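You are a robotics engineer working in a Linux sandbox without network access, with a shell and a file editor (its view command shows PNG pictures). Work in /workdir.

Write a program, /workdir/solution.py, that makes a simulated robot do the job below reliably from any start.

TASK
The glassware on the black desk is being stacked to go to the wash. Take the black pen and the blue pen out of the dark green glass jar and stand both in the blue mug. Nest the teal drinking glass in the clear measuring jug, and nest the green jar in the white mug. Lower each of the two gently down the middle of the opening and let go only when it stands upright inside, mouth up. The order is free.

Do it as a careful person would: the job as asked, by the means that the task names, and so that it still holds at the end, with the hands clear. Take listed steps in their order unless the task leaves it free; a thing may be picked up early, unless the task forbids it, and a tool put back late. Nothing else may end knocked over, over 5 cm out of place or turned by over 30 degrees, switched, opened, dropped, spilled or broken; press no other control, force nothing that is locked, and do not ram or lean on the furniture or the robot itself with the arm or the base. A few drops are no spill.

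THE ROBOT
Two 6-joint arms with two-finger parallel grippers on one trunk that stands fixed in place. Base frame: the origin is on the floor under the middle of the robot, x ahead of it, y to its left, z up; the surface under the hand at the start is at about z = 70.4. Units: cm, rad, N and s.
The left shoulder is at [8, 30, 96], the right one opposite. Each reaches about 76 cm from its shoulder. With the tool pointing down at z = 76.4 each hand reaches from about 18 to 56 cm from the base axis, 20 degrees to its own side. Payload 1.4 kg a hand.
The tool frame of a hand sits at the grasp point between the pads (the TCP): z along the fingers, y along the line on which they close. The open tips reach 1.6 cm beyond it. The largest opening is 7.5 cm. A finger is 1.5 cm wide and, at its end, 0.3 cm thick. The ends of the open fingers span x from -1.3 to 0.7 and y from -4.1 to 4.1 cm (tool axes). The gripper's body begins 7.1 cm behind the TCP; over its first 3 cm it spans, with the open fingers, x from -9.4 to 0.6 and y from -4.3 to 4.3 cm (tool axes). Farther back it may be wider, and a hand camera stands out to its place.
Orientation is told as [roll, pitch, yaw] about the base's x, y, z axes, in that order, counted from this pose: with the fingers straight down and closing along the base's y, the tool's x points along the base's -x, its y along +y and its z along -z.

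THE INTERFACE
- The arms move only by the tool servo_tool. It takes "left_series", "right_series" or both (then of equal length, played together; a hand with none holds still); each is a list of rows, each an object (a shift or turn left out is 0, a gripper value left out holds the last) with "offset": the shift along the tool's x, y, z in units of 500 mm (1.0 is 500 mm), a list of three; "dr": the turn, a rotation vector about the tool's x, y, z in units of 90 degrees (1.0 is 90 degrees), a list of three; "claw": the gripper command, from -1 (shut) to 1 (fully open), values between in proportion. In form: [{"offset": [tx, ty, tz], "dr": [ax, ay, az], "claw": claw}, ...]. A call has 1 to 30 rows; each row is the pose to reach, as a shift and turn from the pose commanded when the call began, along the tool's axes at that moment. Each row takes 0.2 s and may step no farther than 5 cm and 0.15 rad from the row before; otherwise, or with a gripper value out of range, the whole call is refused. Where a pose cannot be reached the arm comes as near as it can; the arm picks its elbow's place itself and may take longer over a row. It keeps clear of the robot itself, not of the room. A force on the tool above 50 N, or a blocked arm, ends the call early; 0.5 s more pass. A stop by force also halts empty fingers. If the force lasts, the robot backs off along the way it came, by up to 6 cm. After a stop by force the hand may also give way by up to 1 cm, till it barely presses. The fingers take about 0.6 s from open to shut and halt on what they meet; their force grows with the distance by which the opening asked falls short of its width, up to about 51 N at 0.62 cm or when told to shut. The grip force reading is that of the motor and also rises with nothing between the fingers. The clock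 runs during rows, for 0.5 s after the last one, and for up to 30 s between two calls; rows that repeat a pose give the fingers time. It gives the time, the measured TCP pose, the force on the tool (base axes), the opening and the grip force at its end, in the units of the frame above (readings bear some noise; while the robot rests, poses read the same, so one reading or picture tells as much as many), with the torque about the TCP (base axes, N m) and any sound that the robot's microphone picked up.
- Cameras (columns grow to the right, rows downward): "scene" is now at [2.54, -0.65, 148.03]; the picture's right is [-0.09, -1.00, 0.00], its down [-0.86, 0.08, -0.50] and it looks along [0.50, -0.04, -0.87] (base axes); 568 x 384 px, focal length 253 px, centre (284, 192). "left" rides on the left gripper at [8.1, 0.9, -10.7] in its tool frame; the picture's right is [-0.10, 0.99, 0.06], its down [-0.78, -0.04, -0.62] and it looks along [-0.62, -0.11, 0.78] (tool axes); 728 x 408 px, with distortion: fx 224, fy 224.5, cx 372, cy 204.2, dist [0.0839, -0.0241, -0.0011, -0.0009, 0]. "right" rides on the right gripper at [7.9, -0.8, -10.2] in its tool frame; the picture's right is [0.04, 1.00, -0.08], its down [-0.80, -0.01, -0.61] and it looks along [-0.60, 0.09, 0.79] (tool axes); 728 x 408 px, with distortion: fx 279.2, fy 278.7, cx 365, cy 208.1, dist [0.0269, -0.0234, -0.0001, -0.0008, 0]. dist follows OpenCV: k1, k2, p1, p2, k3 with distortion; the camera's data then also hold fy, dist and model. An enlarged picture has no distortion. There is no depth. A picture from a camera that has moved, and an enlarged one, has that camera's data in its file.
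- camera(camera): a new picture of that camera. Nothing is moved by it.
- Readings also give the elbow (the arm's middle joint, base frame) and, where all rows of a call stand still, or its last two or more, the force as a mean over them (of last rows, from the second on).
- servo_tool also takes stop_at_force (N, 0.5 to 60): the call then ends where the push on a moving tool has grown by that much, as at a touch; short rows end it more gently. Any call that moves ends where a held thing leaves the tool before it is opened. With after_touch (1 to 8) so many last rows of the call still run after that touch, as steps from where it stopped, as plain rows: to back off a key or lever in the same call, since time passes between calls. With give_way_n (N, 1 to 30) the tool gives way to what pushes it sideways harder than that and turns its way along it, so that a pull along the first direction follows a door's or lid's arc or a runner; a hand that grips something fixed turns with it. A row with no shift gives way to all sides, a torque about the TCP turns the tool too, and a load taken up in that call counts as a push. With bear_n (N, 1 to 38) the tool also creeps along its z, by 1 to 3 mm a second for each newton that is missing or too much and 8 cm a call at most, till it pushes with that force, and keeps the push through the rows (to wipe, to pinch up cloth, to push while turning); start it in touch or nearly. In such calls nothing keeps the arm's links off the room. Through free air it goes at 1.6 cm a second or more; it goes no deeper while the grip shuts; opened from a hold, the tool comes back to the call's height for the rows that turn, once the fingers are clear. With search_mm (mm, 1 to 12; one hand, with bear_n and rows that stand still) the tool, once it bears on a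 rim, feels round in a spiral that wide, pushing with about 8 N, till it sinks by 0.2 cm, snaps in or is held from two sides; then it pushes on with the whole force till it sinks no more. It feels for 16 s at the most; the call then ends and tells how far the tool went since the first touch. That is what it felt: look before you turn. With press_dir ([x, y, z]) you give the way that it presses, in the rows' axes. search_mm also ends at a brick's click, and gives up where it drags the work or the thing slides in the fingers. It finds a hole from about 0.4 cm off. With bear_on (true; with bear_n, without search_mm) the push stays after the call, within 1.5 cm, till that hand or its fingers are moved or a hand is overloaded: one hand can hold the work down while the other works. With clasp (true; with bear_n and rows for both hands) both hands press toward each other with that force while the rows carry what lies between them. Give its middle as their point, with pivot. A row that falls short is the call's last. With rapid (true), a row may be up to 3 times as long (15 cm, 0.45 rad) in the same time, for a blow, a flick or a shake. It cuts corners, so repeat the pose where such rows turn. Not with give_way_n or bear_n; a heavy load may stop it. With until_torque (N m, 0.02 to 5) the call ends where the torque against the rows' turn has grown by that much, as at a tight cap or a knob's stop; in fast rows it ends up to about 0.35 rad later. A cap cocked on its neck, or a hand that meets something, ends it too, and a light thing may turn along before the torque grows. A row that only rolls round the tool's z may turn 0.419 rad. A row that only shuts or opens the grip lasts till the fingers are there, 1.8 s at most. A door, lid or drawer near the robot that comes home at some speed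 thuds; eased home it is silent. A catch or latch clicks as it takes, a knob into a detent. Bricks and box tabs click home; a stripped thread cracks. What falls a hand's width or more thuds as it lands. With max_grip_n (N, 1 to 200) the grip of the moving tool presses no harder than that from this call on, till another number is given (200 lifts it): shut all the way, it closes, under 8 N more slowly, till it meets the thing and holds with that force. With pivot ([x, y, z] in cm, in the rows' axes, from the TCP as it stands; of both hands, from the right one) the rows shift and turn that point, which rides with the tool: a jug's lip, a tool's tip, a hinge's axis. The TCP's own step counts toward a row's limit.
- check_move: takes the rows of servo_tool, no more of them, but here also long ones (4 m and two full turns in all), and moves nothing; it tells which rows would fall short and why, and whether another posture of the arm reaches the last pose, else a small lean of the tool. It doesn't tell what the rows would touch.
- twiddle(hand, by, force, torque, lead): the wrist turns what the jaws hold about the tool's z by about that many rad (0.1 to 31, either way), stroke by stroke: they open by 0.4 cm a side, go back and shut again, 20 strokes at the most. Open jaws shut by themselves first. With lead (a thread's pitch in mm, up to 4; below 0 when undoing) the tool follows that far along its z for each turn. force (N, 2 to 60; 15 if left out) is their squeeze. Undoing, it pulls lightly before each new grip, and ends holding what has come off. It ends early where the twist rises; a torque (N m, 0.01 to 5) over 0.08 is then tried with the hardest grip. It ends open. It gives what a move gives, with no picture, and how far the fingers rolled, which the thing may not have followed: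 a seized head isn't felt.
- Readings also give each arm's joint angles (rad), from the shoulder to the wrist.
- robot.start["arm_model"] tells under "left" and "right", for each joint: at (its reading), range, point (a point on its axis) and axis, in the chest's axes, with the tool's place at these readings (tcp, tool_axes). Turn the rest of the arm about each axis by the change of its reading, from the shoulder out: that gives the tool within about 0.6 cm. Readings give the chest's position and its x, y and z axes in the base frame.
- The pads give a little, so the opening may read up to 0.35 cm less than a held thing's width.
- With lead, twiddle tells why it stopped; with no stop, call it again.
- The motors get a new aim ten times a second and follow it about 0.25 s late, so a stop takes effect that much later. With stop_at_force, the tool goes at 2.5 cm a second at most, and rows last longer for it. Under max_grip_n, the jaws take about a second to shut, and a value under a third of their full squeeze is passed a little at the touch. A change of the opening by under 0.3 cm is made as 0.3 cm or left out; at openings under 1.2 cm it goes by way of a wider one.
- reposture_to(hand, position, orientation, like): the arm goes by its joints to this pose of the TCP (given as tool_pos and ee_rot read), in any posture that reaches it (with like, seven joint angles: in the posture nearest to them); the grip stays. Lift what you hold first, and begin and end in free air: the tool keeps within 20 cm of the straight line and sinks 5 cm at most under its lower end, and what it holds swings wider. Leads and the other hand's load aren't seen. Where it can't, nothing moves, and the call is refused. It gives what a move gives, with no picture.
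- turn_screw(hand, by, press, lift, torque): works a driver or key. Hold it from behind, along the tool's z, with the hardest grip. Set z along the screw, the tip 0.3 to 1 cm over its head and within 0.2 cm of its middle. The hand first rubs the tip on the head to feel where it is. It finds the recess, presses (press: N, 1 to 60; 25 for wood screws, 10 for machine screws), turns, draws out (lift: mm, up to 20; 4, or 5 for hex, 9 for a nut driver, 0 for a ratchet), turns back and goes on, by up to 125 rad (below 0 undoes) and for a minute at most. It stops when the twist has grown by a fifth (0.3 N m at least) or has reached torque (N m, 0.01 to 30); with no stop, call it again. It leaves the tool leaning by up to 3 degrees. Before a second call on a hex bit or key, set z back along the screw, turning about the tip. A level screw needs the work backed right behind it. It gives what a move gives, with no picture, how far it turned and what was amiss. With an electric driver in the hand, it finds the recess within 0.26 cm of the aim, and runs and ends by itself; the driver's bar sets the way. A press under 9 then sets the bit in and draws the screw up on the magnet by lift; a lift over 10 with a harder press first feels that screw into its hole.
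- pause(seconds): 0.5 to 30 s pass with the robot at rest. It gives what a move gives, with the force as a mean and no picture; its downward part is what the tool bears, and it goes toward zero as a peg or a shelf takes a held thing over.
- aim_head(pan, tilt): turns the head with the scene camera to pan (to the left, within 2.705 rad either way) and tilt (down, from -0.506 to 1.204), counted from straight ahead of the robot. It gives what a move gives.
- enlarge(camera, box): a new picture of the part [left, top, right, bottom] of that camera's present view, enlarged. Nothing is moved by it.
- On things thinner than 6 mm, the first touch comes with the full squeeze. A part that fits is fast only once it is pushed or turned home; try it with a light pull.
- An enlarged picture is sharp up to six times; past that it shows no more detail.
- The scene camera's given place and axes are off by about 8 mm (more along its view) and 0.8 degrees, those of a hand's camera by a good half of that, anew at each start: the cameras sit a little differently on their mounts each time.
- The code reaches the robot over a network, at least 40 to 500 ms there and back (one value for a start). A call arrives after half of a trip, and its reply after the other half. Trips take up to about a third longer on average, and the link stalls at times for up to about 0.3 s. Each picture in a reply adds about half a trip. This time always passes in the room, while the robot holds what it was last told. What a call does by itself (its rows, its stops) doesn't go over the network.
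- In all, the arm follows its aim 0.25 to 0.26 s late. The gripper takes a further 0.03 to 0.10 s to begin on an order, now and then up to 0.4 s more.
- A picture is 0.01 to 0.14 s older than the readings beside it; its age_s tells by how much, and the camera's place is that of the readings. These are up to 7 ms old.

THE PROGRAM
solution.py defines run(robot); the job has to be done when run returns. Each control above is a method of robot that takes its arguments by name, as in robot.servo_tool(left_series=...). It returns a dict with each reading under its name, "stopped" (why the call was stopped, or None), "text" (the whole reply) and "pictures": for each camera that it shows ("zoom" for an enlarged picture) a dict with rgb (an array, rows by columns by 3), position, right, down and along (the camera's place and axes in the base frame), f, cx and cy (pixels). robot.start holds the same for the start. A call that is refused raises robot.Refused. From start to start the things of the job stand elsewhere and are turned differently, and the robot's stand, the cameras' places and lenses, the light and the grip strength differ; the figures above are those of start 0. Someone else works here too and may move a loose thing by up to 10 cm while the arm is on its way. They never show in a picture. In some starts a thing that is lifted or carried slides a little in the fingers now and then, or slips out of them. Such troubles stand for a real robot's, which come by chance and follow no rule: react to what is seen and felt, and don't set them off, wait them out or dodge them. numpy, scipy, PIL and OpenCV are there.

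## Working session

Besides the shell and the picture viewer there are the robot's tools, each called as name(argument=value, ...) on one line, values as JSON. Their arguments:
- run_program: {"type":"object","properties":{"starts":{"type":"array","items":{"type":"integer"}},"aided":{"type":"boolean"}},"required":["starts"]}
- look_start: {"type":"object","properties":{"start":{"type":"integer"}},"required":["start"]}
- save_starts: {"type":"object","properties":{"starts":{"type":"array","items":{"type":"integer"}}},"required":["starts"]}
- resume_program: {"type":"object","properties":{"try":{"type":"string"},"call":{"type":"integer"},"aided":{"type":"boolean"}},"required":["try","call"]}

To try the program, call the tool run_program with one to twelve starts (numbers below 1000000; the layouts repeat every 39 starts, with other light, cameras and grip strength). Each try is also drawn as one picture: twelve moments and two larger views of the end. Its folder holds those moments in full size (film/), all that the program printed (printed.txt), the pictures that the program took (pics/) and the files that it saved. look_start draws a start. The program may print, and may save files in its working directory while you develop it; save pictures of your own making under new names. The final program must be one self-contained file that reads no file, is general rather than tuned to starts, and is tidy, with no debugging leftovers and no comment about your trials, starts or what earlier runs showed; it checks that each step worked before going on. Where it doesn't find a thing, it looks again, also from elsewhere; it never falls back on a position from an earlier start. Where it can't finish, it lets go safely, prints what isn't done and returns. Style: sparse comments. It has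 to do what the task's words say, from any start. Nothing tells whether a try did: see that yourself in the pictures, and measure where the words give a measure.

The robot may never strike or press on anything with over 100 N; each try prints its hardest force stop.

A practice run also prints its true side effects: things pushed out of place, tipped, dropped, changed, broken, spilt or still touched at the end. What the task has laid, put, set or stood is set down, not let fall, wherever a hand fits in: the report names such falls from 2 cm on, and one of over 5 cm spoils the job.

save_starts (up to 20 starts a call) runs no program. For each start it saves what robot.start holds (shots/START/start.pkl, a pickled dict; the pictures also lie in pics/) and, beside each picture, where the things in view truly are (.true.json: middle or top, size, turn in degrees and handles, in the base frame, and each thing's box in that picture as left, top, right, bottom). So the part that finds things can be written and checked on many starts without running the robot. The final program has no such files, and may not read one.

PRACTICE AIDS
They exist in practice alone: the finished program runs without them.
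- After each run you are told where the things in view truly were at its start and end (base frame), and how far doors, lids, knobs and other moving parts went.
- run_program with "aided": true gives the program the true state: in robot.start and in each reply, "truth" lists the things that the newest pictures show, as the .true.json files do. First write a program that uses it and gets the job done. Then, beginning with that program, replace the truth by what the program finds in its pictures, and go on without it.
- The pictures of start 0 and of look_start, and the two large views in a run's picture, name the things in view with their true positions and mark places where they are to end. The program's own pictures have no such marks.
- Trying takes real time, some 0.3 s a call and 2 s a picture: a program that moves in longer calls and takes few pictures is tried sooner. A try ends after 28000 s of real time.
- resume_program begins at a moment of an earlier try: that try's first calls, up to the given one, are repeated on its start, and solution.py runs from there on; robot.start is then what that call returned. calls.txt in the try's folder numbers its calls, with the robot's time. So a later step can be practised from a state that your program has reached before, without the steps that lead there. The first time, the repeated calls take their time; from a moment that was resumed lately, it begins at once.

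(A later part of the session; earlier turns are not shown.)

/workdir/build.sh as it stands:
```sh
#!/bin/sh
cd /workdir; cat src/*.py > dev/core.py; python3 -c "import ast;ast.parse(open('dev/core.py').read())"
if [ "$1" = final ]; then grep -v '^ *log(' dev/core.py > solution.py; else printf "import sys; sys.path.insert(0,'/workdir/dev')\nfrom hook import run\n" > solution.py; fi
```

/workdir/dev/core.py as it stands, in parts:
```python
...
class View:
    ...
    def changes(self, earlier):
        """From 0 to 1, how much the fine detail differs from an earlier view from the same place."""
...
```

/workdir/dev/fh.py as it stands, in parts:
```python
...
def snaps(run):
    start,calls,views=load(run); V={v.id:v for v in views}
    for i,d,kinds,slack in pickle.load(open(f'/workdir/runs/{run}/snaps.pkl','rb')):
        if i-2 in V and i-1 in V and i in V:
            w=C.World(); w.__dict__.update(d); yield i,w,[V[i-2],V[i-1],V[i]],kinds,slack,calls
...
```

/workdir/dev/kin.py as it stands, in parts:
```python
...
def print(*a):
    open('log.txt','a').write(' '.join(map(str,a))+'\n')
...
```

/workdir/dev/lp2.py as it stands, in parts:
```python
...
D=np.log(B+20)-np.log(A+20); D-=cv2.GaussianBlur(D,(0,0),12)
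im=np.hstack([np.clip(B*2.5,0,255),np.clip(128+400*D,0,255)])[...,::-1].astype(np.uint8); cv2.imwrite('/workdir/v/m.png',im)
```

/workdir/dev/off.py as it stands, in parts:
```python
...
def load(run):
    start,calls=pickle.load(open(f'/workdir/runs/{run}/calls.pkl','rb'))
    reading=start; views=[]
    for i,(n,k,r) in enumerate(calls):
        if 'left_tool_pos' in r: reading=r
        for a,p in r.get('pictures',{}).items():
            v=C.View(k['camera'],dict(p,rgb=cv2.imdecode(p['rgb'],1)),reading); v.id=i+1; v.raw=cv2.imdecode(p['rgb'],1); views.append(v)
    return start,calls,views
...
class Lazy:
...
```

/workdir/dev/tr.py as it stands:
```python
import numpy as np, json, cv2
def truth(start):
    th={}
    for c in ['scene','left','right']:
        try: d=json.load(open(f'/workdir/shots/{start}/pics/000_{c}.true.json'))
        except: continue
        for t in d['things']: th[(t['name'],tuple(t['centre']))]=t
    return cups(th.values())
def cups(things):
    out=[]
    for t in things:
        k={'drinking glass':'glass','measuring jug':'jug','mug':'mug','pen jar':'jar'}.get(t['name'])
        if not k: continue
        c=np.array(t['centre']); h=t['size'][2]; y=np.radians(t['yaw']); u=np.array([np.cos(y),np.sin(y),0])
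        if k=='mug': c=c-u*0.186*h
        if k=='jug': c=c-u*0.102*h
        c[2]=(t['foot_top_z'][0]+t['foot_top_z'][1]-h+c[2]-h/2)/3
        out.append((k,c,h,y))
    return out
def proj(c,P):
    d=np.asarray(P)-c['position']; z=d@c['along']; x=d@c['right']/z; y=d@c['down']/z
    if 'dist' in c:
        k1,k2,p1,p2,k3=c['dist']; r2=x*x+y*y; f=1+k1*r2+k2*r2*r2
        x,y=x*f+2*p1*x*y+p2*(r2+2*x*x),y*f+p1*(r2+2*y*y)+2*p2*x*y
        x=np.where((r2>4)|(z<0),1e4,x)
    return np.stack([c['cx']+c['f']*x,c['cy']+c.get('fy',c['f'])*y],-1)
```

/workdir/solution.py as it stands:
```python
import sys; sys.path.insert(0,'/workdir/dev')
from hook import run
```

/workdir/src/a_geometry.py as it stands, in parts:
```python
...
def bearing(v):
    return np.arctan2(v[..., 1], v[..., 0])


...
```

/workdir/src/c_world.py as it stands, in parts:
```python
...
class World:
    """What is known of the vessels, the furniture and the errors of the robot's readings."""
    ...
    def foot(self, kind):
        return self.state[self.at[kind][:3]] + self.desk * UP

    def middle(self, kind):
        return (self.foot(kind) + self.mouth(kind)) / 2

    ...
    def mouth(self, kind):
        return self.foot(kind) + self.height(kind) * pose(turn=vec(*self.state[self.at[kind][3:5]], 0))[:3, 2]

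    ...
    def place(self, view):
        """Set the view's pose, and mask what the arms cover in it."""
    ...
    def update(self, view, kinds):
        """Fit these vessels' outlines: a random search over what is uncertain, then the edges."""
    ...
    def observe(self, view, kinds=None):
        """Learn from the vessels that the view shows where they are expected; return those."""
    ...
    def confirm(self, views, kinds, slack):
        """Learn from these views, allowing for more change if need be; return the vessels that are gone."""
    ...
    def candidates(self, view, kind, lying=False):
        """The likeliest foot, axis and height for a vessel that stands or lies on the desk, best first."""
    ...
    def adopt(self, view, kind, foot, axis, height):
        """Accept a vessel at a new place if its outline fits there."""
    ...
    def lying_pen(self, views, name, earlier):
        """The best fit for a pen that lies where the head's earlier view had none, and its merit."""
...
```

```bash
cd /workdir; sed -n 1,330p src/g_job.py
```

```text
# --------------------------------------------------------------------------------------- job

WALL_OPENING, PEN_OPENING = 4.0, 2.5
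PEN_SEEN, PEN_CERTAIN, PEN_LEANS = 0.25, 0.38, (0.17, 0.33, 0.48)
Grasp = namedtuple('Grasp', 'cost side tool lift opening spot')


def wall_grips(kind, height, pitches, walls, depths):
    """Tool poses, in the vessel's frame, that pinch its left or right wall at most this deep."""
    shape = SHAPES[kind]
    outer, inner = shape.mouth * height, (shape.mouth - shape.wall) * height
    depths = np.linspace(1, 0.1, 45)[:, None] * depths
    backs = depths * np.tan(pitches)
    fronts = 1.3 * np.cos(pitches) + ((depths - 1.3 * np.sin(pitches)) * np.tan(0.75 - pitches)).clip(0)
    # The inner finger spans a chord of the rim; squeezed on a long one, the vessel would swing.
    deepest = (backs + fronts < 1.2 * inner).argmax(0), np.arange(len(pitches))
    back, front, depth = backs[deepest], fronts[deepest], depths[deepest]
    middle = (outer + np.sqrt(inner**2 - (back + front)**2 / 4)) / 2
    return (pose(vec(0, walls * middle, height), vec(-walls * (shape.mouth - shape.foot), 0, 0))
            @ tool_pose(vec((back - front) / 2, 0, -depth), 0, pitches) @ pose((-0.5, 0, -1.6)))


def desk_grips(grips, spins, opening, radius):
    """Grips spun about the axis of a lying thing, with the fingers kept above the desk; and their cost."""
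    grips, balls = pose(turn=vec(0, 0, spins))[:, None] @ grips, finger_balls(opening)
    excess = ((apply(grips, balls[:, :3])[..., 0] + balls[:, 3]).max(-1) - radius).clip(0)
    return moved(grips, vec(-excess, 0, 0)), 150 * excess**2 + 15 * spins[:, None]**2


def vessel_balls(kind, frame):
    """Balls that cover a vessel, given its scaled pose."""
    radius = SHAPES[kind].mouth * norm(frame[:3, 2])
    return np.c_[apply(frame, vec(0, 0, [0.15, 0.5, 0.85])), np.full(3, radius)]


def pen_clearance(tools, opening, pens, radius):
    """Cost of the fingers or their rail coming near these pens."""
    balls = np.vstack([finger_balls(opening), vec(-0.7, np.arange(-3, 4, 1.5), -7, 1.3), (-0.7, 0, -5, 1.3)])
    gaps = [(segment_gap(apply(tools, balls[:, :3]), pen) - balls[:, 3]).min(-1) - radius for pen in pens]
    return sum(25 * (1 - gap / 0.7).clip(0)**2 for gap in gaps)


def best_heading(planner, foot, grips, rise, spare):
    """For each grip on a vessel that stands at foot, the best tool pose and its cost."""
    turns = np.arange(-1.32, 1.33, 0.11)
    tools = pose(foot, vec(0, 0, bearing(foot - shoulder(planner.side)) + turns))[:, None] @ grips
    cost = planner.cost(tools, spare) + planner.cost(moved(tools, rise * UP), spare) + 3 * turns[:, None]**2
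    return tools[cost.argmin(0), np.arange(len(grips))], cost.min(0)


class Job:
    def __init__(self, robot):
        self.rig = Rig(robot)
        self.world = self.rig.world
        self.troubles = (Setback, robot.Refused)
        self.origins, self.done, self.shaken = {}, set(), False
        self.pen_grip = self.bare_desk = None

    # Vessels

    def dodge(self, kind, tools):
        """The shift that the fingers need to clear the nest's rim, for tools that seat the vessel."""
        world, edges = self.world, finger_edges('left')[0]
        points = apply(tools, edges - np.sign(edges) * (0, FULL_OPENING / 2 - 0.6, 0)) - world.mouth(NESTS[kind])
        excess = (norm(points[..., :2], axis=-1) - world.bores(NESTS[kind])[1]) * (points[..., 2] < 0.2)
        worst = np.take_along_axis(points, excess.argmax(-1)[..., None, None], -2)[..., 0, :]
        return -unit(worst * (1, 1, 0)) * excess.max(-1, keepdims=True).clip(0)

    def vessel_grasp(self, kind, pens=()):
        """The best hand and tool pose to take a vessel for its nest, after their cost."""
        world, target, options = self.world, NESTS[kind], []
        pitches, walls, depths = grid(np.arange(0.1, 1.41, 0.05), (1, -1), (2.4, 2.0, 1.6, 1.25))
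        grips = wall_grips(kind, world.height(kind), pitches, walls, depths)
        dodges = norm(self.dodge(kind, pose(world.seat(target)) @ grips), axis=1)
        awkward = (25 * (pitches - 0.4)**2 + 150 * (pitches - 0.95).clip(0)**2 + 15 * (2.4 - depths)**2
                   + 50 * dodges**2)
        for side in SIDES:
            planner = self.rig.planner(side, WALL_OPENING, laden=False)
            tools, cost = best_heading(planner, world.foot(kind), grips, 4, [kind])
            cost += awkward + pen_clearance(tools, WALL_OPENING, pens, world.pen_size()[1])
            cost += best_heading(planner, world.seat(target), grips, world.height(target) + 1.5, [kind, target])[1]
            options.append((cost.min(), side, tools[cost.argmin()]))
            log('plan', kind, side, cost.min().round(1), pitches[cost.argmin()].round(2), walls[cost.argmin()], depths[cost.argmin()], dodges[cost.argmin()].round(2))
        return min(options, key=lambda option: option[0])

    def pick_vessel(self, kind):
        rig, world = self.rig, self.world
        for _ in range(4):
            axis = world.mouth(kind) - world.foot(kind)
            rig.watch((world.middle(kind) + world.middle(NESTS[kind])) / 2)
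            rig.locate(NESTS[kind])
            rig.locate(kind)
            if not world.fallen(kind):
                break
            if axis @ (world.mouth(kind) - world.foot(kind)) < -world.height(kind)**2 / 2:
                world.reverse(kind)
            self.raise_fallen(kind)
        else:
            raise OutOfReach('the %s still lies on its side' % NAMES[kind])
        cost, side, tool = self.vessel_grasp(kind, world.mates(None, kind))
        if cost > IMPOSSIBLE:
            raise OutOfReach('the %s is out of reach' % NAMES[kind])
        self.origins[kind] = world.foot(kind)
        self.take_vessel(kind, side, tool, 4 * UP, WALL_OPENING)
        rig.rise(side, 3.5)

    def take_vessel(self, kind, side, tool, lift, opening):
        """Grasp a vessel with this tool pose, coming from lift away."""
        rig, world, planned = self.rig, self.world, self.world.ends(kind)
        rig.asked[side] = opening
        rig.travel(side, moved(tool, lift), [kind])
        rig.settle(side, moved(tool, lift), 0.3)
        if rig.inspect([kind], 0.3)[1] or norm(world.mouth(kind) - planned[1]) > 1.5:
            raise Setback('the %s has been moved' % NAMES[kind])
        tool = axis_frame(world.ends(kind)) @ inv(axis_frame(planned)) @ tool
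        rig.settle(side, moved(tool, 0.83 * lift), 0.15)
        if rig.descend(side, tool) > 0.7:
            raise Setback('the fingers came down on the ' + NAMES[kind])
        rig.settle(side, tool)
        rig.clasp(side, 200 if opening == WALL_OPENING else 30)
        if not EMPTY < rig.opening(side) < (1.5 if opening == WALL_OPENING else opening):
            if world.fallen(kind):  # its two ends look alike, and this may have been the closed one
                world.reverse(kind)
            raise Setback('the fingers missed the ' + NAMES[kind])
        world.take(kind, side, rig.tool(side))
        rig.loads[side] = vessel_balls(kind, inv(rig.tool(side)) @ world.frame(kind, rig.tools))

    def track(self, kind, slack, *others):
        """Update a held vessel's pose; return those of the other vessels that are not seen."""
        rig, world = self.rig, self.world
        side = world.held[kind][0]
        if rig.opening(side) < EMPTY:
            raise Setback('the %s slipped out' % NAMES[kind])
        missing = rig.inspect([kind, *others], slack)[1]
        if kind in missing:
            raise Setback('lost sight of the %s in the hand' % NAMES[kind])
        rig.loads[side] = vessel_balls(kind, inv(rig.tool(side)) @ world.frame(kind, rig.tools))
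        log('held', kind, world.vessel(kind, rig.tools)[:3, 3] - world.seat(NESTS[kind]), np.degrees(leaning(world.vessel(kind, rig.tools)[:3, 2])), world.state[world.at[kind]], rig.opening(side))
        return missing

    def upright_at(self, kind, foot):
        """The tool pose that holds the vessel upright there."""
        vessel = self.world.vessel(kind, self.rig.tools)
        return (pose(foot) @ inv(pose(vessel[:3, 3], leaning(vessel[:3, 2])))
                @ self.rig.tool(self.world.held[kind][0]))

    def carry(self, kind, foot, rise, spare=()):
        side, tool = self.world.held[kind][0], self.upright_at(kind, foot)
        grip = inv(pose(foot, (0, 0, bearing(tool[:3, 1]) - np.pi / 2))) @ tool
        tool = best_heading(self.rig.planner(side), foot, grip[None], rise, spare)[0][0]
        self.rig.travel(side, moved(tool, rise * UP), spare)

    def set_down(self, kind, floor):
        """Let go of a vessel that rests at this height."""
        rig, world = self.rig, self.world
        side, (x, y, _) = world.held[kind][0], world.vessel(kind, rig.tools)[:3, 3]
        rig.release(side, rig.opening(side) + 1)
        world.leave(kind, vec(x, y, floor))
        rig.rise(side, 6.5)

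    def lower_vessel(self, kind):
        rig, world, target = self.rig, self.world, NESTS[kind]
        side, depth = world.held[kind][0], (world.mouth(target) - world.seat(target))[2]

        def at(rise):
            seated = self.upright_at(kind, world.seat(target))
            return moved(seated, rise * UP + (rise < 2) * self.dodge(kind, seated).clip(-0.8, 0.8))

        def check(slack):
            """The vessel's distance from the nest's axis, its height over the floor, and its tilt."""
            if self.track(kind, slack, target):
                raise Setback('the %s has been moved' % NAMES[target])
            vessel = world.vessel(kind, rig.tools)
            way = vessel[:3, 3] - world.seat(target)
            return norm(way[:2]), way[2], norm(leaning(vessel[:3, 2]))

        self.track(kind, 0.3)
        rig.locate(target)
        self.carry(kind, world.seat(target), depth + 2.5, [target])
        for swing in (-0.7, 0.3):
            rig.watch(world.mouth(target), swing)
            check(0.2)
        for count in range(5):
            rig.settle(side, at(depth + 0.8))
            aside, _, tilt = check(0.1)
            if aside < (0.3 if target == 'jug' else 0.11) + 0.02 * count and tilt < 0.025:
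                break
        for rise, step in ((depth - 1.5, 0.8), (depth / 2, 1.5), (1.0, 1.5), (-0.35, 0.5)):
            rig.descend(side, at(rise), step)
            aside, above, tilt = check(0.1)
            if aside > 1 + (rise < 2) or above > max(rise, 0) + 0.9 or tilt > 0.1:
                raise Setback('the %s caught in the %s' % (NAMES[kind], NAMES[target]))
        if above > 0.2:
            rig.descend(side, at(-0.35), 0.5)
        self.set_down(kind, world.seat(target)[2])

    def nest(self, kind):
        rig, world, target = self.rig, self.world, NESTS[kind]
        self.done.discard(kind)
        if kind not in world.held and not world.nested(kind):
            self.pick_vessel(kind)
        if kind in world.held:
            self.lower_vessel(kind)
        rig.watch(world.middle(target))
        offset = world.foot(kind) - world.foot(target)
        views = rig.locate(target)
        world.leave(kind, world.foot(target) + offset)
        world.confirm(views, [kind], 0.15)
        if not world.shows_nested(views, kind):
            rig.refind(kind)
            raise Setback('the %s is not in the %s' % (NAMES[kind], NAMES[target]))
        self.done.add(kind)

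    # Pens

    def find_pens(self, views, kind):
        """Fit the pens that should stand in this vessel; return their merits."""
        world, merits = self.world, {}
        names = [name for name in PENS if world.homes[name] == kind]
        for name in names:
            world.pens.pop(name, None)
        for name in names:
            world.pens[name], merits[name] = world.standing_pen(views, name, kind)
        return merits

    def stand_costs(self, planner, pitches):
        """The cost of standing a pen in the blue mug, for each pitch of the hand against the pen."""
        world = self.world
        grips = tool_pose((world.pen_size()[0] - 1.5) * UP, 0, pitches)
        return np.min([best_heading(planner, world.seat('blue'), pose((-4 * lean, 0, 0), (0, lean, 0)) @ grips,
                                    world.height('blue') + 2, ['blue'])[1] for lean in PEN_LEANS], 0)

    def pen_grasp(self, side, name):
        """The best tool poses to take a standing pen and draw it out, after their cost."""
        world, planner = self.world, self.rig.planner(side, PEN_OPENING)
        kind, (foot, top) = world.homes[name], world.pens[name]
        axis, mouth, slopes = unit(top - foot), world.mouth(kind), np.arange(0.1, 1.95, 0.1)
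        turns, picks, downs, tips = grid(np.arange(-1.2, 1.21, 0.15), np.arange(len(slopes)),
                                         (1.1, 1.5, 1.9), (0, 0.15, 0.3, 0.45))
        headings, pitches = bearing(top - shoulder(side)) + turns, slopes[picks]
        tools = (pose(top - downs[:, None] * axis, leaning(axis)) @ tool_pose((0, 0, 0), headings, pitches)
                 @ pose(vec(0.15, 0, 0.6 * np.sin(pitches)**2 - 0.95)))
        inside = axis * (mouth[2] - foot[2]) / axis[2]
        # On its way out the pen may tip toward the arm, which then need not reach so far.
        pull = np.array([pose(foot + inside + part / 2 * (mouth - foot - inside),
                              part * tips[:, None] * level(headings - np.pi / 2))
                         @ pose(part * (inside + 2 * axis) - foot - inside) @ tools
                         for part in (0, 0.2, 0.45, 0.7, 1)])
        balls = finger_balls(PEN_OPENING)
        centres = apply(tools, balls[:, :3]) - mouth
        rim = (np.hypot(norm(centres[..., :2], axis=-1) - world.bores(kind)[1], centres[..., 2].clip(0))
               - balls[:, 3]).min(-1)
        cost = (planner.cost(np.array([tools, moved(tools, 4 * axis), pull[-1]]), [kind]).sum(0)
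                + self.stand_costs(planner, slopes)[picks] + 3 * turns**2 + 20 * tips + 10 * (pitches - 0.5)**2
                + 10 * (1.9 - downs) + 25 * (1 - rim / 0.8).clip(0)**2
                + sum(pen_clearance(tools, opening, world.mates(name, kind), world.pen_size()[1])
                      for opening in (0.5, PEN_OPENING)))
        best = cost.argmin()
        log('plan', name, side, cost[best].round(1), np.array([turns[best], pitches[best], downs[best], tips[best], rim[best]]))
        return cost[best], pull[:, best]

    def pick_pen(self, kind):
        """Draw the handier pen out of this vessel."""
        rig, world = self.rig, self.world
        (cost, (tool, *pull)), side, name = min(
            ((self.pen_grasp(side, name), side, name) for side in SIDES for name in PENS
             if world.homes[name] == kind), key=lambda option: option[0][0])
        if cost > IMPOSSIBLE:
            raise OutOfReach('the %s is out of reach' % name)
        foot, top = world.pens[name]
        shift = self.take_pen(name, side, tool, 4 * unit(top - foot), PEN_OPENING)
        for stage in pull:
            rig.nudge(side, moved(stage, shift), pace=1.0)

    def take_pen(self, name, side, tool, lift, opening):
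        """Grasp a pen with this tool pose, coming from lift away; return the correction that it took."""
        rig, world, planned = self.rig, self.world, self.world.pens[name]
        lying = world.fallen(name)
        kind = 'blue' if lying else world.homes[name]
        rig.asked[side] = opening
        rig.travel(side, moved(tool, lift), [kind])
        rig.settle(side, moved(tool, lift), 0.3)
        views, missing = rig.inspect([kind], 0.3, planned)
        if missing:
            raise Setback('the %s has been moved' % NAMES[kind])
        ends, merit = world.sighted_pen(views[-1], name)
        shift = (ends[1] - planned[1]) * (merit > PEN_SEEN) * (1, 1, not lying)
        if norm(shift) > 1.3:
            raise Setback('the %s has moved' % name)
        tool = moved(tool, shift + 0.8 * lying * UP)
        rig.settle(side, moved(tool, lift))
        if rig.descend(side, tool) > 0.7:
            raise Setback('the fingers met something over the ' + name)
        rig.settle(side, tool)
        if lying:
            rig.descend(side, moved(tool, -1.4 * UP), 0.5)
        rig.clasp(side, 25)
        if not 0.35 < rig.opening(side) < 1.45:
            raise Setback('the fingers missed the ' + name)
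        self.pen_grip = apply(inv(rig.tool(side)), world.pens.pop(name)) * (1, 0, 1)
        world.homes[name], rig.loads[side] = side, np.c_[along(self.pen_grip, 8), np.ones(8)]
        return shift

    def pen_stand(self, side, name, kind):
        """The best tool pose that stands the held pen in a vessel, leaning out of the way to the jar."""
        world, planner, grip = self.world, self.rig.planner(side, PEN_OPENING), self.pen_grip
        seat, radius, mates = world.seat(kind), world.pen_size()[1], world.mates(name, kind)
        turns, ways, leans = grid(np.arange(-1.2, 1.21, 0.12), np.arange(16) * np.pi / 8, PEN_LEANS)
        down, depth, (floor, mouth) = grip[0] - grip[1], (world.mouth(kind) - seat)[2], world.bores(kind) - radius
        offsets = np.minimum(mouth - 0.6 - depth * np.tan(leans), 0.8)
        tools = (pose(seat + offsets[:, None] * level(ways), leans[:, None] * level(ways + np.pi / 2))
                 @ tool_pose((0, 0, 0), bearing(seat - shoulder(side)) + turns, np.arctan2(down[0], down[2]))
                 @ pose(-grip[0]))
        cost = (planner.cost(np.array([tools, moved(tools, (depth + 3) * UP)]), [kind]).sum(0)
                + 3 * turns**2 + 30 * leans + IMPOSSIBLE * (offsets < -floor)
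                + pen_clearance(tools, PEN_OPENING, mates, radius))
        pens = apply(tools, along(grip, 12))
        for mate in mates:
            swept = np.concatenate([pens + rise * UP for rise in (0, 3, 6, 9, 12)], 1)
            cost += 40 * (1 - segment_gap(swept, mate).min(1) / 2).clip(0)**2
        if not world.nested('jar'):
            centres, radii = body_balls(*self.vessel_grasp('jar')[1:], WALL_OPENING)
            resting = pens[:, 7:] + 1.5 * level(ways)[:, None]
            cost += 30 * (1 - (norm(resting[:, :, None] - centres, axis=-1) - radii).min((1, 2)) / 5).clip(0)**2
        log('stand', cost.min().round(1), turns[cost.argmin()].round(2), ways[cost.argmin()].round(2), leans[cost.argmin()])
        return tools[cost.argmin()]

    def stand_pen(self, name, kind):
        rig, world, side = self.rig, self.world, self.world.homes[name]
        self.find_pens(rig.locate(kind), kind)
```

```bash
cd /workdir; sed -n 331,600p src/g_job.py
```

```text
        seat, tool = world.seat(kind), self.pen_stand(side, name, kind)
        rise = world.mouth(kind) - seat + 3 * UP
        rig.travel(side, moved(tool, rise), [kind])
        rig.watch(world.mouth(kind))
        views, missing = rig.inspect([kind], 0.3, apply(rig.tool(side), self.pen_grip))
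        if missing or norm(world.seat(kind) - seat) > 2:
            raise Setback('the %s has been moved' % NAMES[kind])
        if rig.opening(side) < EMPTY:
            raise Setback('the %s slipped out' % name)
        ends, merit = world.held_pen(views, name, rig.tool(side), self.pen_grip)
        slips, axis = apply(inv(rig.tool(side)), ends) - self.pen_grip, unit(np.diff(self.pen_grip, axis=0))
        slips = (slips - slips @ axis.T * axis) * (merit > PEN_SEEN)
        self.pen_grip = self.pen_grip + slips
        log('held pen', merit, slips.ravel(), rig.opening(side))
        if norm(slips[0]) > 2.5:
            raise Setback('the %s has swung in the fingers' % name)
        tool = moved(tool, world.seat(kind) - seat) @ pose(-0.7 * slips[0] - 0.3 * slips[1])
        rig.settle(side, moved(tool, rise), 0.2)
        short = rig.descend(side, moved(tool, 0.8 * UP), 2.5)
        if short > 2.5:
            raise Setback('the %s met something on its way down' % name)
        if not short:
            rig.descend(side, moved(tool, -0.4 * UP), 0.7)
        rig.release(side, PEN_OPENING)
        world.homes[name], world.pens[name] = kind, apply(tool, self.pen_grip)
        rig.nudge(side, rig.tool(side) @ pose(5 * axis[0]))

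    def check_pens(self):
        rig, world = self.rig, self.world
        rig.watch(world.mouth('blue'))
        merits = self.find_pens(rig.locate('blue'), 'blue')
        if min(merits.values(), default=1) < PEN_CERTAIN:
            merits = self.find_pens(rig.circle('blue'), 'blue')
        for name, merit in merits.items():
            if merit < PEN_CERTAIN:
                self.seek_pen(name)
        self.done |= {name for name in merits if world.homes[name] == 'blue'}

    def move_pens(self):
        rig, world = self.rig, self.world
        self.done -= set(PENS)
        self.bare_desk = self.bare_desk or rig.overlook()
        for _ in range(7):
            for name in PENS:
                if world.homes[name] in SIDES:
                    self.stand_pen(name, 'blue')
            for name in PENS:
                if world.homes[name] not in SHAPES:
                    self.seek_pen(name)
            self.check_pens()
            kinds = set(world.homes.values()) & set(SHAPES) - {'blue'}
            lying = [name for name in PENS if world.fallen(name)]
            if kinds:
                kind = kinds.pop()
                self.find_pens(rig.circle(kind), kind)
                self.pick_pen(kind)
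            elif lying:
                self.raise_fallen(lying[0])
            else:
                break
        if not self.done >= set(PENS):
            raise Setback('not in the blue mug: ' + ', '.join(set(PENS) - self.done))

    # Things that have fallen

    def seek_pen(self, name):
        """Look for a pen on the desk, and in the vessels near its last known place."""
        rig, world = self.rig, self.world
        last = world.pens[name]
        views = [rig.overlook()] + [rig.look(side, last, 20) for side in SIDES]
        for view in views[1:]:
            world.observe(view)
        ends, merit = world.lying_pen(views, name, self.bare_desk)
        options = [(PEN_SEEN, None, last), (merit - 0.4, 'desk', ends)]
        for kind in SHAPES:
            if norm((world.foot(kind) - last[0])[:2]) < 9 and not world.fallen(kind):
                world.homes[name] = kind
                options.append((self.find_pens(rig.circle(kind), kind)[name], kind, world.pens[name]))
        _, world.homes[name], world.pens[name] = max(options, key=lambda option: option[0])
        log('seek', name, [(round(float(merit), 2), home) for merit, home, _ in options], world.pens[name].ravel())

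    def free_spots(self, thing):
        """Places on the desk, between the vessels, that look bare."""
        world, view = self.world, self.rig.overlook()
        corners = np.array([*self.origins.values(), world.ends(thing).mean(0), *map(world.foot, SHAPES)])
        spots = np.vstack([corners, world.rng.dirichlet(np.full(len(corners), 0.2), 200) @ corners])
        spots[:, 2] = world.desk
        angles, radii = grid(np.arange(24) * np.pi / 12, (1, 2, 3, 4, 5))
        patches = spots[:, None] + radii[:, None] * level(angles)
        pixels = view.project(patches)
        shades, shown = sample(view.image, pixels).max(-1), view.shows(pixels) & view.unhidden(patches)
        bare = ((shades > 2.2 * np.median(shades[shown]) + 5) & shown).sum(1) < 2
        roomy = self.rig.planner('left').gaps(spots[:, None] + 5 * UP, np.array([4.0]), [thing]) > 1
        return spots[bare & roomy][:30]

    def end_grasps(self, thing, frames, spots):
        """For each frame of a lying thing, the best grasp at its top that lets a hand stand it up."""
        world, options = self.world, []
        if thing in PENS:
            (length, radius), pitches = world.pen_size(), np.arange(1.0, 1.95, 0.1)
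            grips, opening = tool_pose((length - 2) * UP, 0, pitches) @ pose((0.15, 0, radius - 1.6)), PEN_OPENING
            spins, lifts = np.arange(-0.3, 0.31, 0.15), np.tile(4 * UP, (len(frames), 1))
        else:
            radius = SHAPES[thing].foot * world.height(thing)
            pitches, walls = grid(np.arange(0.7, 1.36, 0.08), (1, -1))
            grips, opening = wall_grips(thing, world.height(thing), pitches, walls, 2.2 + 0 * walls), WALL_OPENING
            spins, lifts = np.arange(-1, 1.01, 0.2), 3.5 * frames[:, :3, 2]
        spun, awkward = desk_grips(grips, spins, opening, radius)
        tools = frames[:, None, None] @ spun
        for side in SIDES:
            planner = self.rig.planner(side, opening, laden=False)
            stands = np.array([self.stand_costs(planner, pitches)] if thing in PENS else
                              [best_heading(planner, spot, grips, 4, [thing])[1] + 100 * (pitches - 1).clip(0)**2
                               for spot in spots])
            costs = (planner.cost(tools, [thing]) + planner.cost(moved(tools, lifts[:, None, None]), [thing])
                     + awkward + stands.min(0))
            picks = [np.unravel_index(cost.argmin(), cost.shape) for cost in costs]
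            options.append([Grasp(cost[pick], side, tool[pick], lift, opening, spots[stands[:, pick[1]].argmin()])
                            for cost, tool, lift, pick in zip(costs, tools, lifts, picks)])
        return [min(pair, key=lambda grasp: grasp.cost) for pair in zip(*options)]

    def middle_grasp(self, thing):
        """The best grasp across the middle of a lying thing."""
        world, ends, options = self.world, self.world.ends(thing), []
        if thing in PENS:
            radius, opening = world.pen_size()[1], PEN_OPENING
        else:
            radius, opening, ends = SHAPES[thing].foot * world.height(thing), FULL_OPENING, along(ends, 5)[[0, 3]]
        grips = (tool_pose(norm(ends[1] - ends[0]) / 2 * UP, 0, np.arange(1.2, 2.55, 0.1))
                 @ pose((0.15, 0, min(radius, 1) - 1.6)))
        grips, awkward = desk_grips(grips, np.arange(-0.6, 0.61, 0.15), opening, radius)
        tools, lift = axis_frame(np.array([ends, ends[::-1]]))[:, None, None] @ grips, (3.5 + radius) * UP
        for side in SIDES:
            planner = self.rig.planner(side, opening, laden=False)
            cost = (planner.cost(np.array([tools, moved(tools, lift)]), [thing]).sum(0) + awkward
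                    + 2 * posture(side, tools).angles[..., 5]**2)
            tool = tools.reshape(-1, 4, 4)[cost.argmin()]
            options.append(Grasp(cost.min(), side, tool, -norm(lift) * tool[:3, 2], opening, None))
        return min(options, key=lambda grasp: grasp.cost)

    def lay_better(self, thing, side, grip, spots):
        """Lay a thing that is held across its middle down again, so that its top can be taken."""
        rig, world = self.rig, self.world
        start = rig.tool(side)
        middle = apply(start, grip).mean(0)
        places, turns = grid(np.arange(len(spots)), np.arange(-2.4, 2.41, 0.4))
        tools = pose(vec(*spots[places].T[:2], middle[2]), vec(0, 0, turns)) @ pose(-middle) @ start
        tools = np.concatenate([start[None], world.rng.permutation(tools)])
        costs = rig.planner(side, FULL_OPENING).cost(np.array([tools, moved(tools, 4 * UP)])).sum(0)
        costs[0] = 0
        tools, costs = tools[costs < 60][:60], costs[costs < 60][:60]
        costs += [grasp.cost for grasp in self.end_grasps(thing, axis_frame(apply(tools, grip)), spots)]
        tool = tools[costs.argmin()]
        log('lay', len(costs), costs.min(), apply(tool, grip).ravel())
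        rig.rise(side, 3)
        rig.travel(side, moved(tool, 3 * UP))
        rig.descend(side, tool, 0.8)
        rig.release(side, rig.opening(side) + 1.5)
        foot, top = ends = apply(tool, grip)
        if thing in PENS:
            world.homes[thing], world.pens[thing] = 'desk', ends
        else:
            world.leave(thing, foot, unit(top - foot))
        rig.nudge(side, rig.tool(side) @ pose((0, 0, -6)))

    def raise_fallen(self, thing):
        """Take up a lying pen, or stand a lying vessel up; if it lies awkwardly, only lay it better."""
        rig, world, spots = self.rig, self.world, self.free_spots(thing)
        world.headroom = 0.5
        if not len(spots):
            raise OutOfReach('no room on the desk for the ' + NAMES[thing])
        grasp = min(self.end_grasps(thing, axis_frame(world.ends(thing))[None], spots)[0], self.middle_grasp(thing),
                    key=lambda grasp: grasp.cost + 70 * (grasp.spot is None))
        log('fallen', thing, len(spots), grasp.cost, grasp.side, grasp.tool[:3, 2], grasp.spot)
        if grasp.cost > IMPOSSIBLE:
            raise OutOfReach('the %s lies out of reach' % NAMES[thing])
        take = self.take_pen if thing in PENS else self.take_vessel
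        take(thing, grasp.side, grasp.tool, grasp.lift, grasp.opening)
        if grasp.spot is None:
            grip = self.pen_grip if thing in PENS else apply(world.held[thing][1], [0 * UP, world.height(thing) * UP])
            self.lay_better(thing, grasp.side, grip, spots)
            return
        rig.rise(grasp.side, 5)
        if thing in NESTS:
            self.origins[thing] = grasp.spot
            self.put_back()

    # The whole

    def recover(self):
        """Note what has left the fingers, and lift the hands clear."""
        rig, world = self.rig, self.world
        for side in SIDES:
            if rig.asked[side] == 0:
                rig.grip(side, 0)
                if rig.loads[side] is None or rig.opening(side) < EMPTY:
                    rig.release(side, rig.opening(side) + 1.5)
                    for kind in list(world.held):
                        world.leave(kind, vec(*world.vessel(kind, rig.tools)[:2, 3], world.desk))
                        if world.nested(kind):
                            world.leave(kind, world.seat(NESTS[kind]))
                    for name in PENS:
                        if world.homes[name] == side:
                            world.homes[name], world.pens[name] = None, apply(rig.tool(side), self.pen_grip)
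            rig.back_off(side)

    def put_back(self):
        """Return what is still held to where it came from."""
        rig, world = self.rig, self.world
        for kind, (side, _) in list(world.held.items()):
            self.carry(kind, self.origins[kind], 4)
            rig.watch(self.origins[kind] + 8 * UP)
            for _ in range(2):
                rig.inspect([kind], 0.3)
                rig.settle(side, self.upright_at(kind, self.origins[kind] + 2 * UP), 0.3)
            rig.descend(side, self.upright_at(kind, self.origins[kind] - 0.4 * UP), 0.8)
            self.set_down(kind, world.desk)
        for name in PENS:
            if world.homes[name] in SIDES:
                self.stand_pen(name, 'jar')

    def let_go(self):
        """As a last resort, lower what is held until it rests on something, and open the hand."""
        rig = self.rig
        for side in SIDES:
            if rig.loads[side] is not None:
                lowest = (apply(rig.tool(side), rig.loads[side][:, :3])[:, 2] - rig.loads[side][:, 3]).min()
                rig.descend(side, moved(rig.tool(side), (self.world.desk - lowest - 2) * UP))
                rig.release(side, rig.opening(side) + 1.5)
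                rig.rise(side, 6.5)

    def attempt(self, step, *things):
        """Try a step a few times; return whether it worked."""
        for _ in range(4):
            try:
                if self.shaken:
                    self.recover()
                self.shaken = False
                step(*things)
                return True
            except self.troubles as trouble:
                print(trouble)
                self.shaken = True
                if isinstance(trouble, OutOfReach):
                    break
        return False

    def work(self):
        if not self.attempt(self.rig.survey):
            return
        # Each further round checks that all still holds, and takes up what is left.
        for _ in range(4):
            before = set(self.done)
            for step in ((self.nest, 'glass'), (self.move_pens,), (self.nest, 'jar')):
                if not self.attempt(*step) and not self.attempt(self.put_back):
                    self.attempt(self.let_go)
                    return
            if before == self.done == {*PENS, *NESTS}:
                return


def run(robot):
    job = Job(robot)
    job.work()
    undone = [NAMES.get(thing, thing) for thing in (*PENS, *NESTS) if thing not in job.done]
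    print('Not done: ' + ', '.join(undone) if undone else 'Done.')
```

```bash
cd /workdir; mv dev/mode.py dev/mode_drop_old.py; cat dev/off.py dev/ff.py dev/lp.py dev/ed.py dev/sm.sh dev/lg.sh dev/hook2.py; ls runs | tail -12; df -h . | tail -1
```

```text
import sys,pickle,numpy as np,cv2
sys.path.insert(0,'/workdir/dev')
import core as C
from tr import truth
np.set_printoptions(precision=2,suppress=True,linewidth=200)
def load(run):
    start,calls=pickle.load(open(f'/workdir/runs/{run}/calls.pkl','rb'))
    reading=start; views=[]
    for i,(n,k,r) in enumerate(calls):
        if 'left_tool_pos' in r: reading=r
        for a,p in r.get('pictures',{}).items():
            v=C.View(k['camera'],dict(p,rgb=cv2.imdecode(p['rgb'],1)),reading); v.id=i+1; v.raw=cv2.imdecode(p['rgb'],1); views.append(v)
    return start,calls,views
class End(BaseException): pass
class Replay:
    class Refused(Exception): pass
    def __init__(s,run,until=10**9):
        s.start,s.calls=pickle.load(open(f'/workdir/runs/{run}/calls.pkl','rb')); s.i=0; s.until=until
    def __getattr__(s,n):
        def f(**k):
            if s.i>=min(len(s.calls),s.until) or s.calls[s.i][0]!=n: raise End(s.i)
            r=dict(s.calls[s.i][2]); s.i+=1
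            r['pictures']={a:dict(p,rgb=cv2.imdecode(p['rgb'],1)) for a,p in r['pictures'].items()}
            return r
        return f
class Lazy:
    def __init__(s,calls): s.calls=calls
    def __getitem__(s,i):
        n,k,r=s.calls[i-1]; reading=next(c[2] for c in s.calls[i-1::-1] if 'left_tool_pos' in c[2]); p=list(r['pictures'].values())[0]
        v=C.View(k['camera'],dict(p,rgb=cv2.imdecode(p['rgb'],1)),reading); v.id=i; return v
"""feasibility of picking fallen things at random places"""
from feas import *
rng=np.random.default_rng(int(sys.argv[1])); R=[]
for s in rng.permutation(39)[:14]:
  for thing in ('glass','jar','black pen'):
    try: j=job(s); w=j.world; assert len(w.known)==5
    except Exception as e: continue
    w.headroom=.5; j.origins={'glass':w.foot('glass')}
    src,dst=dict(glass=('glass','jug'),jar=('jar','white')).get(thing,('jar','blue')); a,b=w.foot(src),w.foot(dst)
    if thing!='glass': w.leave('glass',w.seat('jug'))
    if thing=='jar': j.origins['jar']=a; w.homes=dict.fromkeys(C.PENS,'blue')
    L,r=w.pen_size() if thing in C.PENS else (w.height(thing),w.height(thing)*C.SHAPES[thing].foot)
    while True:
        m=a+rng.uniform(0,.8)*(b-a)+rng.normal(size=3)*(5,5,0)+r*C.UP; u=C.level(rng.uniform(0,6.3)); ends=np.array([m-L/2*u,m+L/2*u])
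        if m[0]>27 and j.rig.planner('left').gaps(C.along(ends,4),np.full(4,r),[thing])>0.1: break
    if thing in C.PENS: w.homes[thing]='desk'; w.pens[thing]=ends
    else: w.leave(thing,ends[0],u)
    corners=np.array([*j.origins.values(),m,*map(w.foot,C.SHAPES)]); spots=np.vstack([corners,rng.dirichlet(np.full(len(corners),.2),200)@corners]); spots[:,2]=w.desk
    spots=spots[j.rig.planner('left').gaps(spots[:,None]+5*C.UP,np.array([4.]),[thing])>1][:30]
    t=time.time(); g=j.end_grasps(thing,C.axis_frame(ends)[None],spots)[0]; h=j.middle_grasp(thing); lay=np.nan; n=0
    if h.cost+70<g.cost and h.cost<200:
        grip=C.apply(C.inv(h.tool),ends); start=h.tool
        if thing in C.PENS: j.rig.loads[h.side]=np.c_[C.along(grip,8),np.ones(8)]
        else: w.take(thing,h.side,start); j.rig.loads[h.side]=np.c_[C.along(grip,3),np.full(3,r)]
        places,turns=C.grid(np.arange(len(spots)),np.arange(-2.4,2.41,.4))
        tools=rng.permutation(C.pose(C.vec(*spots[places].T[:2],m[2]),C.vec(0,0,turns))@C.pose(-m)@start)
        costs=j.rig.planner(h.side,7.5).cost(np.array([tools,C.moved(tools,4*C.UP)])).sum(0); tools,costs=tools[costs<60][:60],costs[costs<60][:60]; n=len(costs)
        if n: lay=min(costs+[x.cost for x in j.end_grasps(thing,C.axis_frame(C.apply(tools,grip)),spots)])
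    print(thing[:3],s,m[:2].round(),'yaw %4.0f'%np.degrees(C.bearing(u)),'end %s%4.0f mid %s%4.0f lay %4.0f/%d %.0fs'%(g.side[0],g.cost,h.side[0],h.cost,lay,n,time.time()-t),flush=True)
from off import *
import time
C.log=lambda *a:None
run='022_start23'
start,calls=pickle.load(open(f'/workdir/runs/{run}/calls.pkl','rb')); V=Lazy(calls)
S=pickle.load(open(f'/workdir/runs/{run}/snaps.pkl','rb'))
def world(i):
    w=C.World(); w.__dict__.update([s for s in S if s[0]<i][-1][1]); w.known=[k for k in w.known if k not in w.held and k!='glass']; w.held={}; return w
ids=[i+1 for i,c in enumerate(calls) if c[0]=='enlarge']; print(ids[22:])
for first,place in((78,(53.7,8.8)),(118,(50.5,11.6)),(158,(50,5))):
    k=[i for i in ids if i>first][:5]; w=world(first); vs=[V[i] for i in k]
    for v in vs: w.observe(v)
    for name in C.PENS:
      for use in (vs[:3],vs[:1]+vs[3:]):
        t=time.time(); R=[w.lying_pen(use,name,np.array(place)+(dx,dy),8) for dx in(-15,0,15) for dy in(-30,-15,0,15)]
        R.sort(key=lambda r:-r[1]); print(first,name,' | '.join('%.2f %s %.0f'%(m,e.mean(0)[:2].round(1),np.degrees(C.bearing(e[1]-e[0]))) for e,m in R[:5]),'%.0fs'%(time.time()-t))
def sub(path,old,new,count=1):
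    p='/workdir/src/'+path if '/' not in path else path
    s=open(p).read()
    assert s.count(old)>=1, ('missing',old[:60])
    assert count!=1 or s.count(old)==1, ('many',old[:60])
    open(p,'w').write(s.replace(old,new))
def cut(path,start,end,new):
    p='/workdir/src/'+path if '/' not in path else path
    s=open(p).read(); assert s.count(start)==1,('start',start,s.count(start))
    i=s.index(start); j=len(s) if end is None else s.index(end,i+1)
    open(p,'w').write(s[:i]+new+s[j:])
#!/bin/sh
# short summary of runs
for d in /workdir/runs/$1; do echo "== $(basename $d) $(grep -o 'real [0-9]*s' $d/log.txt) grips: $(grep 'grip #' $d/log.txt | awk '$4==0 {printf "%s/%.0f ",$6,$7}') pens: $(grep '^  pen #' $d/log.txt | awk '{printf "%s%.0f ",substr($3,3,1),100*$5}')"; done
#!/bin/sh
# lg.sh run from to
awk -v a=$2 -v b=$3 '{ if (match($0,/#[0-9]+/)) n=substr($0,RSTART+1,RLENGTH-1)+0; if (n>=a && n<=b) print }' /workdir/runs/$1/log.txt | sed 's/ desk / d/; s/ [0-9.]*s$//; s/  */ /g; s/\[ /[/g; s/ \]/]/g; s/0\.\([0-9]\)\([0-9]\)\//.\1\2\//g' | cut -c1-${4:-190}
def fp(r,t,w,views,name,*a):
    e,m=r; ims=[]
    for v in views:
        im=np.clip(255*(v.image[...,::-1]/255)**.7,0,255).astype(np.uint8).copy()
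        for u in v.project(C.along(e,22)): cv2.circle(im,tuple((u+.5).clip(-99,9999).astype(int)),1,(0,0,255),-1)
        ims.append(cv2.resize(im,(im.shape[1]*384//im.shape[0],384)))
    cv2.imwrite(f'v/p{views[0].id:03d}_{name[:4]}.jpg',np.hstack(ims))
    log(f'  pen #{views[0].id}',name,f'{m:.2f}',e.ravel(),'lean %.0f'%np.degrees(np.arccos(C.unit(e[1]-e[0])[2])),[(round(float(a[0]),1),int(b[0])) for a,b in (v.pen_evidence(name,e[None],w.pen_size()[1]) for v in views)],f'{t:.1f}s')
wrap(C.World,'fit_pen',fp)
019_start9
020_start12
020_start13
020_start14
020_start4
020_start5
020_start7
021_start54
021_start57
022_start22
022_start23
023_start0
/dev/vda        252G  6.4G   75G   8% /
```

```bash
cd /workdir; sh build.sh; cat > dev/lp.py <<'E'
from off import *
import time
C.log=lambda *a:None
run='022_start23'
start,calls=pickle.load(open(f'/workdir/runs/{run}/calls.pkl','rb')); V=Lazy(calls)
S=pickle.load(open(f'/workdir/runs/{run}/snaps.pkl','rb'))
print([(i+1,c[0][:3],c[1].get('box')) for i,c in enumerate(calls) if c[1].get('camera')=='scene' or c[0]=='aim_head'])
print([s[0] for s in S])
E
export OMP_NUM_THREADS=1 OPENBLAS_NUM_THREADS=1; python3 dev/lp.py; grep -e '>>' -e truth runs/022_start23/log.txt | cut -c1-150
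```

```text
[(5, 'aim', None), (6, 'cam', None), (7, 'enl', [321.0, 195.0, 424.0, 265.0]), (8, 'enl', [190.0, 183.0, 293.0, 253.0]), (9, 'enl', [199.0, 221.0, 303.0, 291.0]), (10, 'enl', [202.0, 148.0, 305.0, 218.0]), (11, 'enl', [233.0, 114.0, 337.0, 184.0]), (12, 'enl', [276.0, 205.0, 382.0, 277.0]), (13, 'aim', None), (14, 'cam', None), (35, 'enl', [287.0, 186.0, 390.0, 256.0]), (38, 'enl', [332.0, 178.0, 435.0, 247.0]), (43, 'enl', [332.0, 178.0, 435.0, 247.0]), (49, 'enl', [212.0, 118.0, 315.0, 187.0]), (58, 'enl', [212.0, 118.0, 315.0, 187.0]), (74, 'enl', [199.0, 160.0, 303.0, 230.0]), (83, 'enl', [166.0, 116.0, 372.0, 255.0]), (92, 'enl', [211.0, 118.0, 315.0, 188.0]), (101, 'enl', [212.0, 118.0, 315.0, 187.0]), (114, 'enl', [198.0, 154.0, 301.0, 224.0]), (123, 'enl', [155.0, 122.0, 365.0, 263.0]), (131, 'enl', [207.0, 198.0, 310.0, 267.0]), (134, 'enl', [213.0, 126.0, 316.0, 196.0]), (139, 'enl', [213.0, 126.0, 316.0, 196.0]), (150, 'enl', [212.0, 119.0, 315.0, 189.0]), (153, 'enl', [207.0, 198.0, 310.0, 267.0]), (163, 'enl', [140.0, 144.0, 364.0, 296.0])]
[37, 40, 45, 51, 53, 55, 60, 76, 94, 96, 98, 103, 116, 133, 136, 141, 152, 155]
>> the teal glass has been moved
>> drop black pen [ 53.68   8.78 109.54]
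   truth pen [59.2, 5.8, 69.7] 90 86.0
   truth pen [60.5, 9.0, 76.6] 0 -104.0
   truth drinking glass [36.1, -24.5, 75.0] 0 74.0
   truth pen jar [59.9, 10.1, 74.5] 0 -44.0
>> test drop of black pen
>> drop blue pen [50.45 11.57 93.35]
   truth pen [59.2, 5.8, 69.7] 90 86.0
   truth pen [47.6, 6.6, 69.6] 90 112.0
   truth drinking glass [36.1, -24.5, 75.0] 0 74.0
   truth pen jar [59.9, 10.1, 74.5] 0 -44.0
>> test drop of blue pen
>> drop jar [39.5  12.87 98.86]
   truth pen [59.2, 5.8, 69.7] 90 86.0
   truth pen [47.7, 6.4, 69.6] 90 111.0
   truth drinking glass [36.1, -24.5, 75.0] 0 74.0
   truth pen jar [50.1, -1.3, 72.4] 86 -123.0
>> test drop of jar
>> #169 Not done: blue pen, black pen, teal glass, green jar
```

```bash
cd /workdir; cat > dev/lp.py <<'E'
from off import *
import time
C.log=lambda *a:None
run='022_start23'
start,calls=pickle.load(open(f'/workdir/runs/{run}/calls.pkl','rb')); V=Lazy(calls)
S=pickle.load(open(f'/workdir/runs/{run}/snaps.pkl','rb'))
def world(i):
    w=C.World(); w.__dict__.update([s for s in S if s[0]<i][-1][1]); w.known=[k for k in w.known if k not in w.held]; w.held={}; return w
w=world(78); e=V[83]; w.observe(e)
w=world(118); vs=[V[i] for i in (123,124,125)]
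for v in vs: w.observe(v)
ch=vs[0].changes(e)
cv2.imwrite('/workdir/v/m.png',np.hstack([np.clip(255*(vs[0].image[...,::-1]/255)**.6,0,255),np.dstack([ch*255]*3)]))
for name in C.PENS:
    t=time.time(); en,m=w.lying_pen(vs,name,e); print(name,m,en.mean(0),np.degrees(C.bearing(en[1]-en[0])),time.time()-t)
w=world(158); vs=[V[i] for i in (163,164,165)]
for v in vs: w.observe(v)
for v in vs:
  for ly in (0,1):
    t=time.time(); w.place(v); c=w.candidates(v,'jar',ly); print(v.id,ly,[((f+a*h/2).round(1).tolist(),round(np.degrees(C.bearing(a)))) for f,a,h in c[:3]],time.time()-t)
    for x in c[:1]:
        import copy; u=copy.deepcopy(w); u.known.append('jar'); r=u.adopt(v,'jar',*x); print('   adopt',r,v.matches.get('jar'),u.middle('jar'))
        if r: print('   ',u.confirm(vs,['jar'],.15),[q.matches.get('jar') for q in vs],u.middle('jar'),np.degrees(C.bearing(u.mouth('jar')-u.foot('jar'))))
E
export OMP_NUM_THREADS=1 OPENBLAS_NUM_THREADS=1; python3 dev/lp.py
```

```text
blue pen 1.2688568559906257 [47.74  7.16 69.89] -156.62715204296632 0.7731199264526367
black pen 1.2218480763588546 [46.32  7.01 69.89] 19.18971042973925 0.7390553951263428
163 0 [] 0.01681995391845703
163 1 [([50.4, -1.0, 72.4], -35)] 0.07011675834655762
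   adopt True (np.float64(0.8958333333333334), 48) [50.42 -1.12 72.49]
    [] [(np.float64(0.875), 48), (np.float64(0.75), 48), (np.float64(0.6111111111111112), 36)] [50.2  -1.05 72.73] -38.44376426520199
164 0 [] 0.03625226020812988
164 1 [([49.9, -1.5, 72.4], -45), ([24.1, -47.1, 72.4], -170), ([27.2, -50.2, 72.4], -81)] 0.15198731422424316
   adopt True (np.float64(0.6875), 48) [50.31 -1.22 72.42]
    [] [(np.float64(0.9166666666666666), 48), (np.float64(0.7708333333333334), 48), (np.float64(0.6111111111111112), 36)] [50.2  -1.07 72.72] -38.685867302412035
165 0 [] 0.009126424789428711
165 1 [([50.0, -0.8, 72.4], -32)] 0.04872894287109375
   adopt True (np.float64(0.8), 35) [49.97 -0.96 72.52]
    [] [(np.float64(0.9166666666666666), 48), (np.float64(0.7083333333333334), 48), (np.float64(0.7714285714285715), 35)] [50.17 -1.06 72.71] -37.8487833858919[ WARN:0@0.635] global loadsave.cpp:1063 imwrite_ Unsupported depth image for selected encoder is fallbacked to CV_8U.
```

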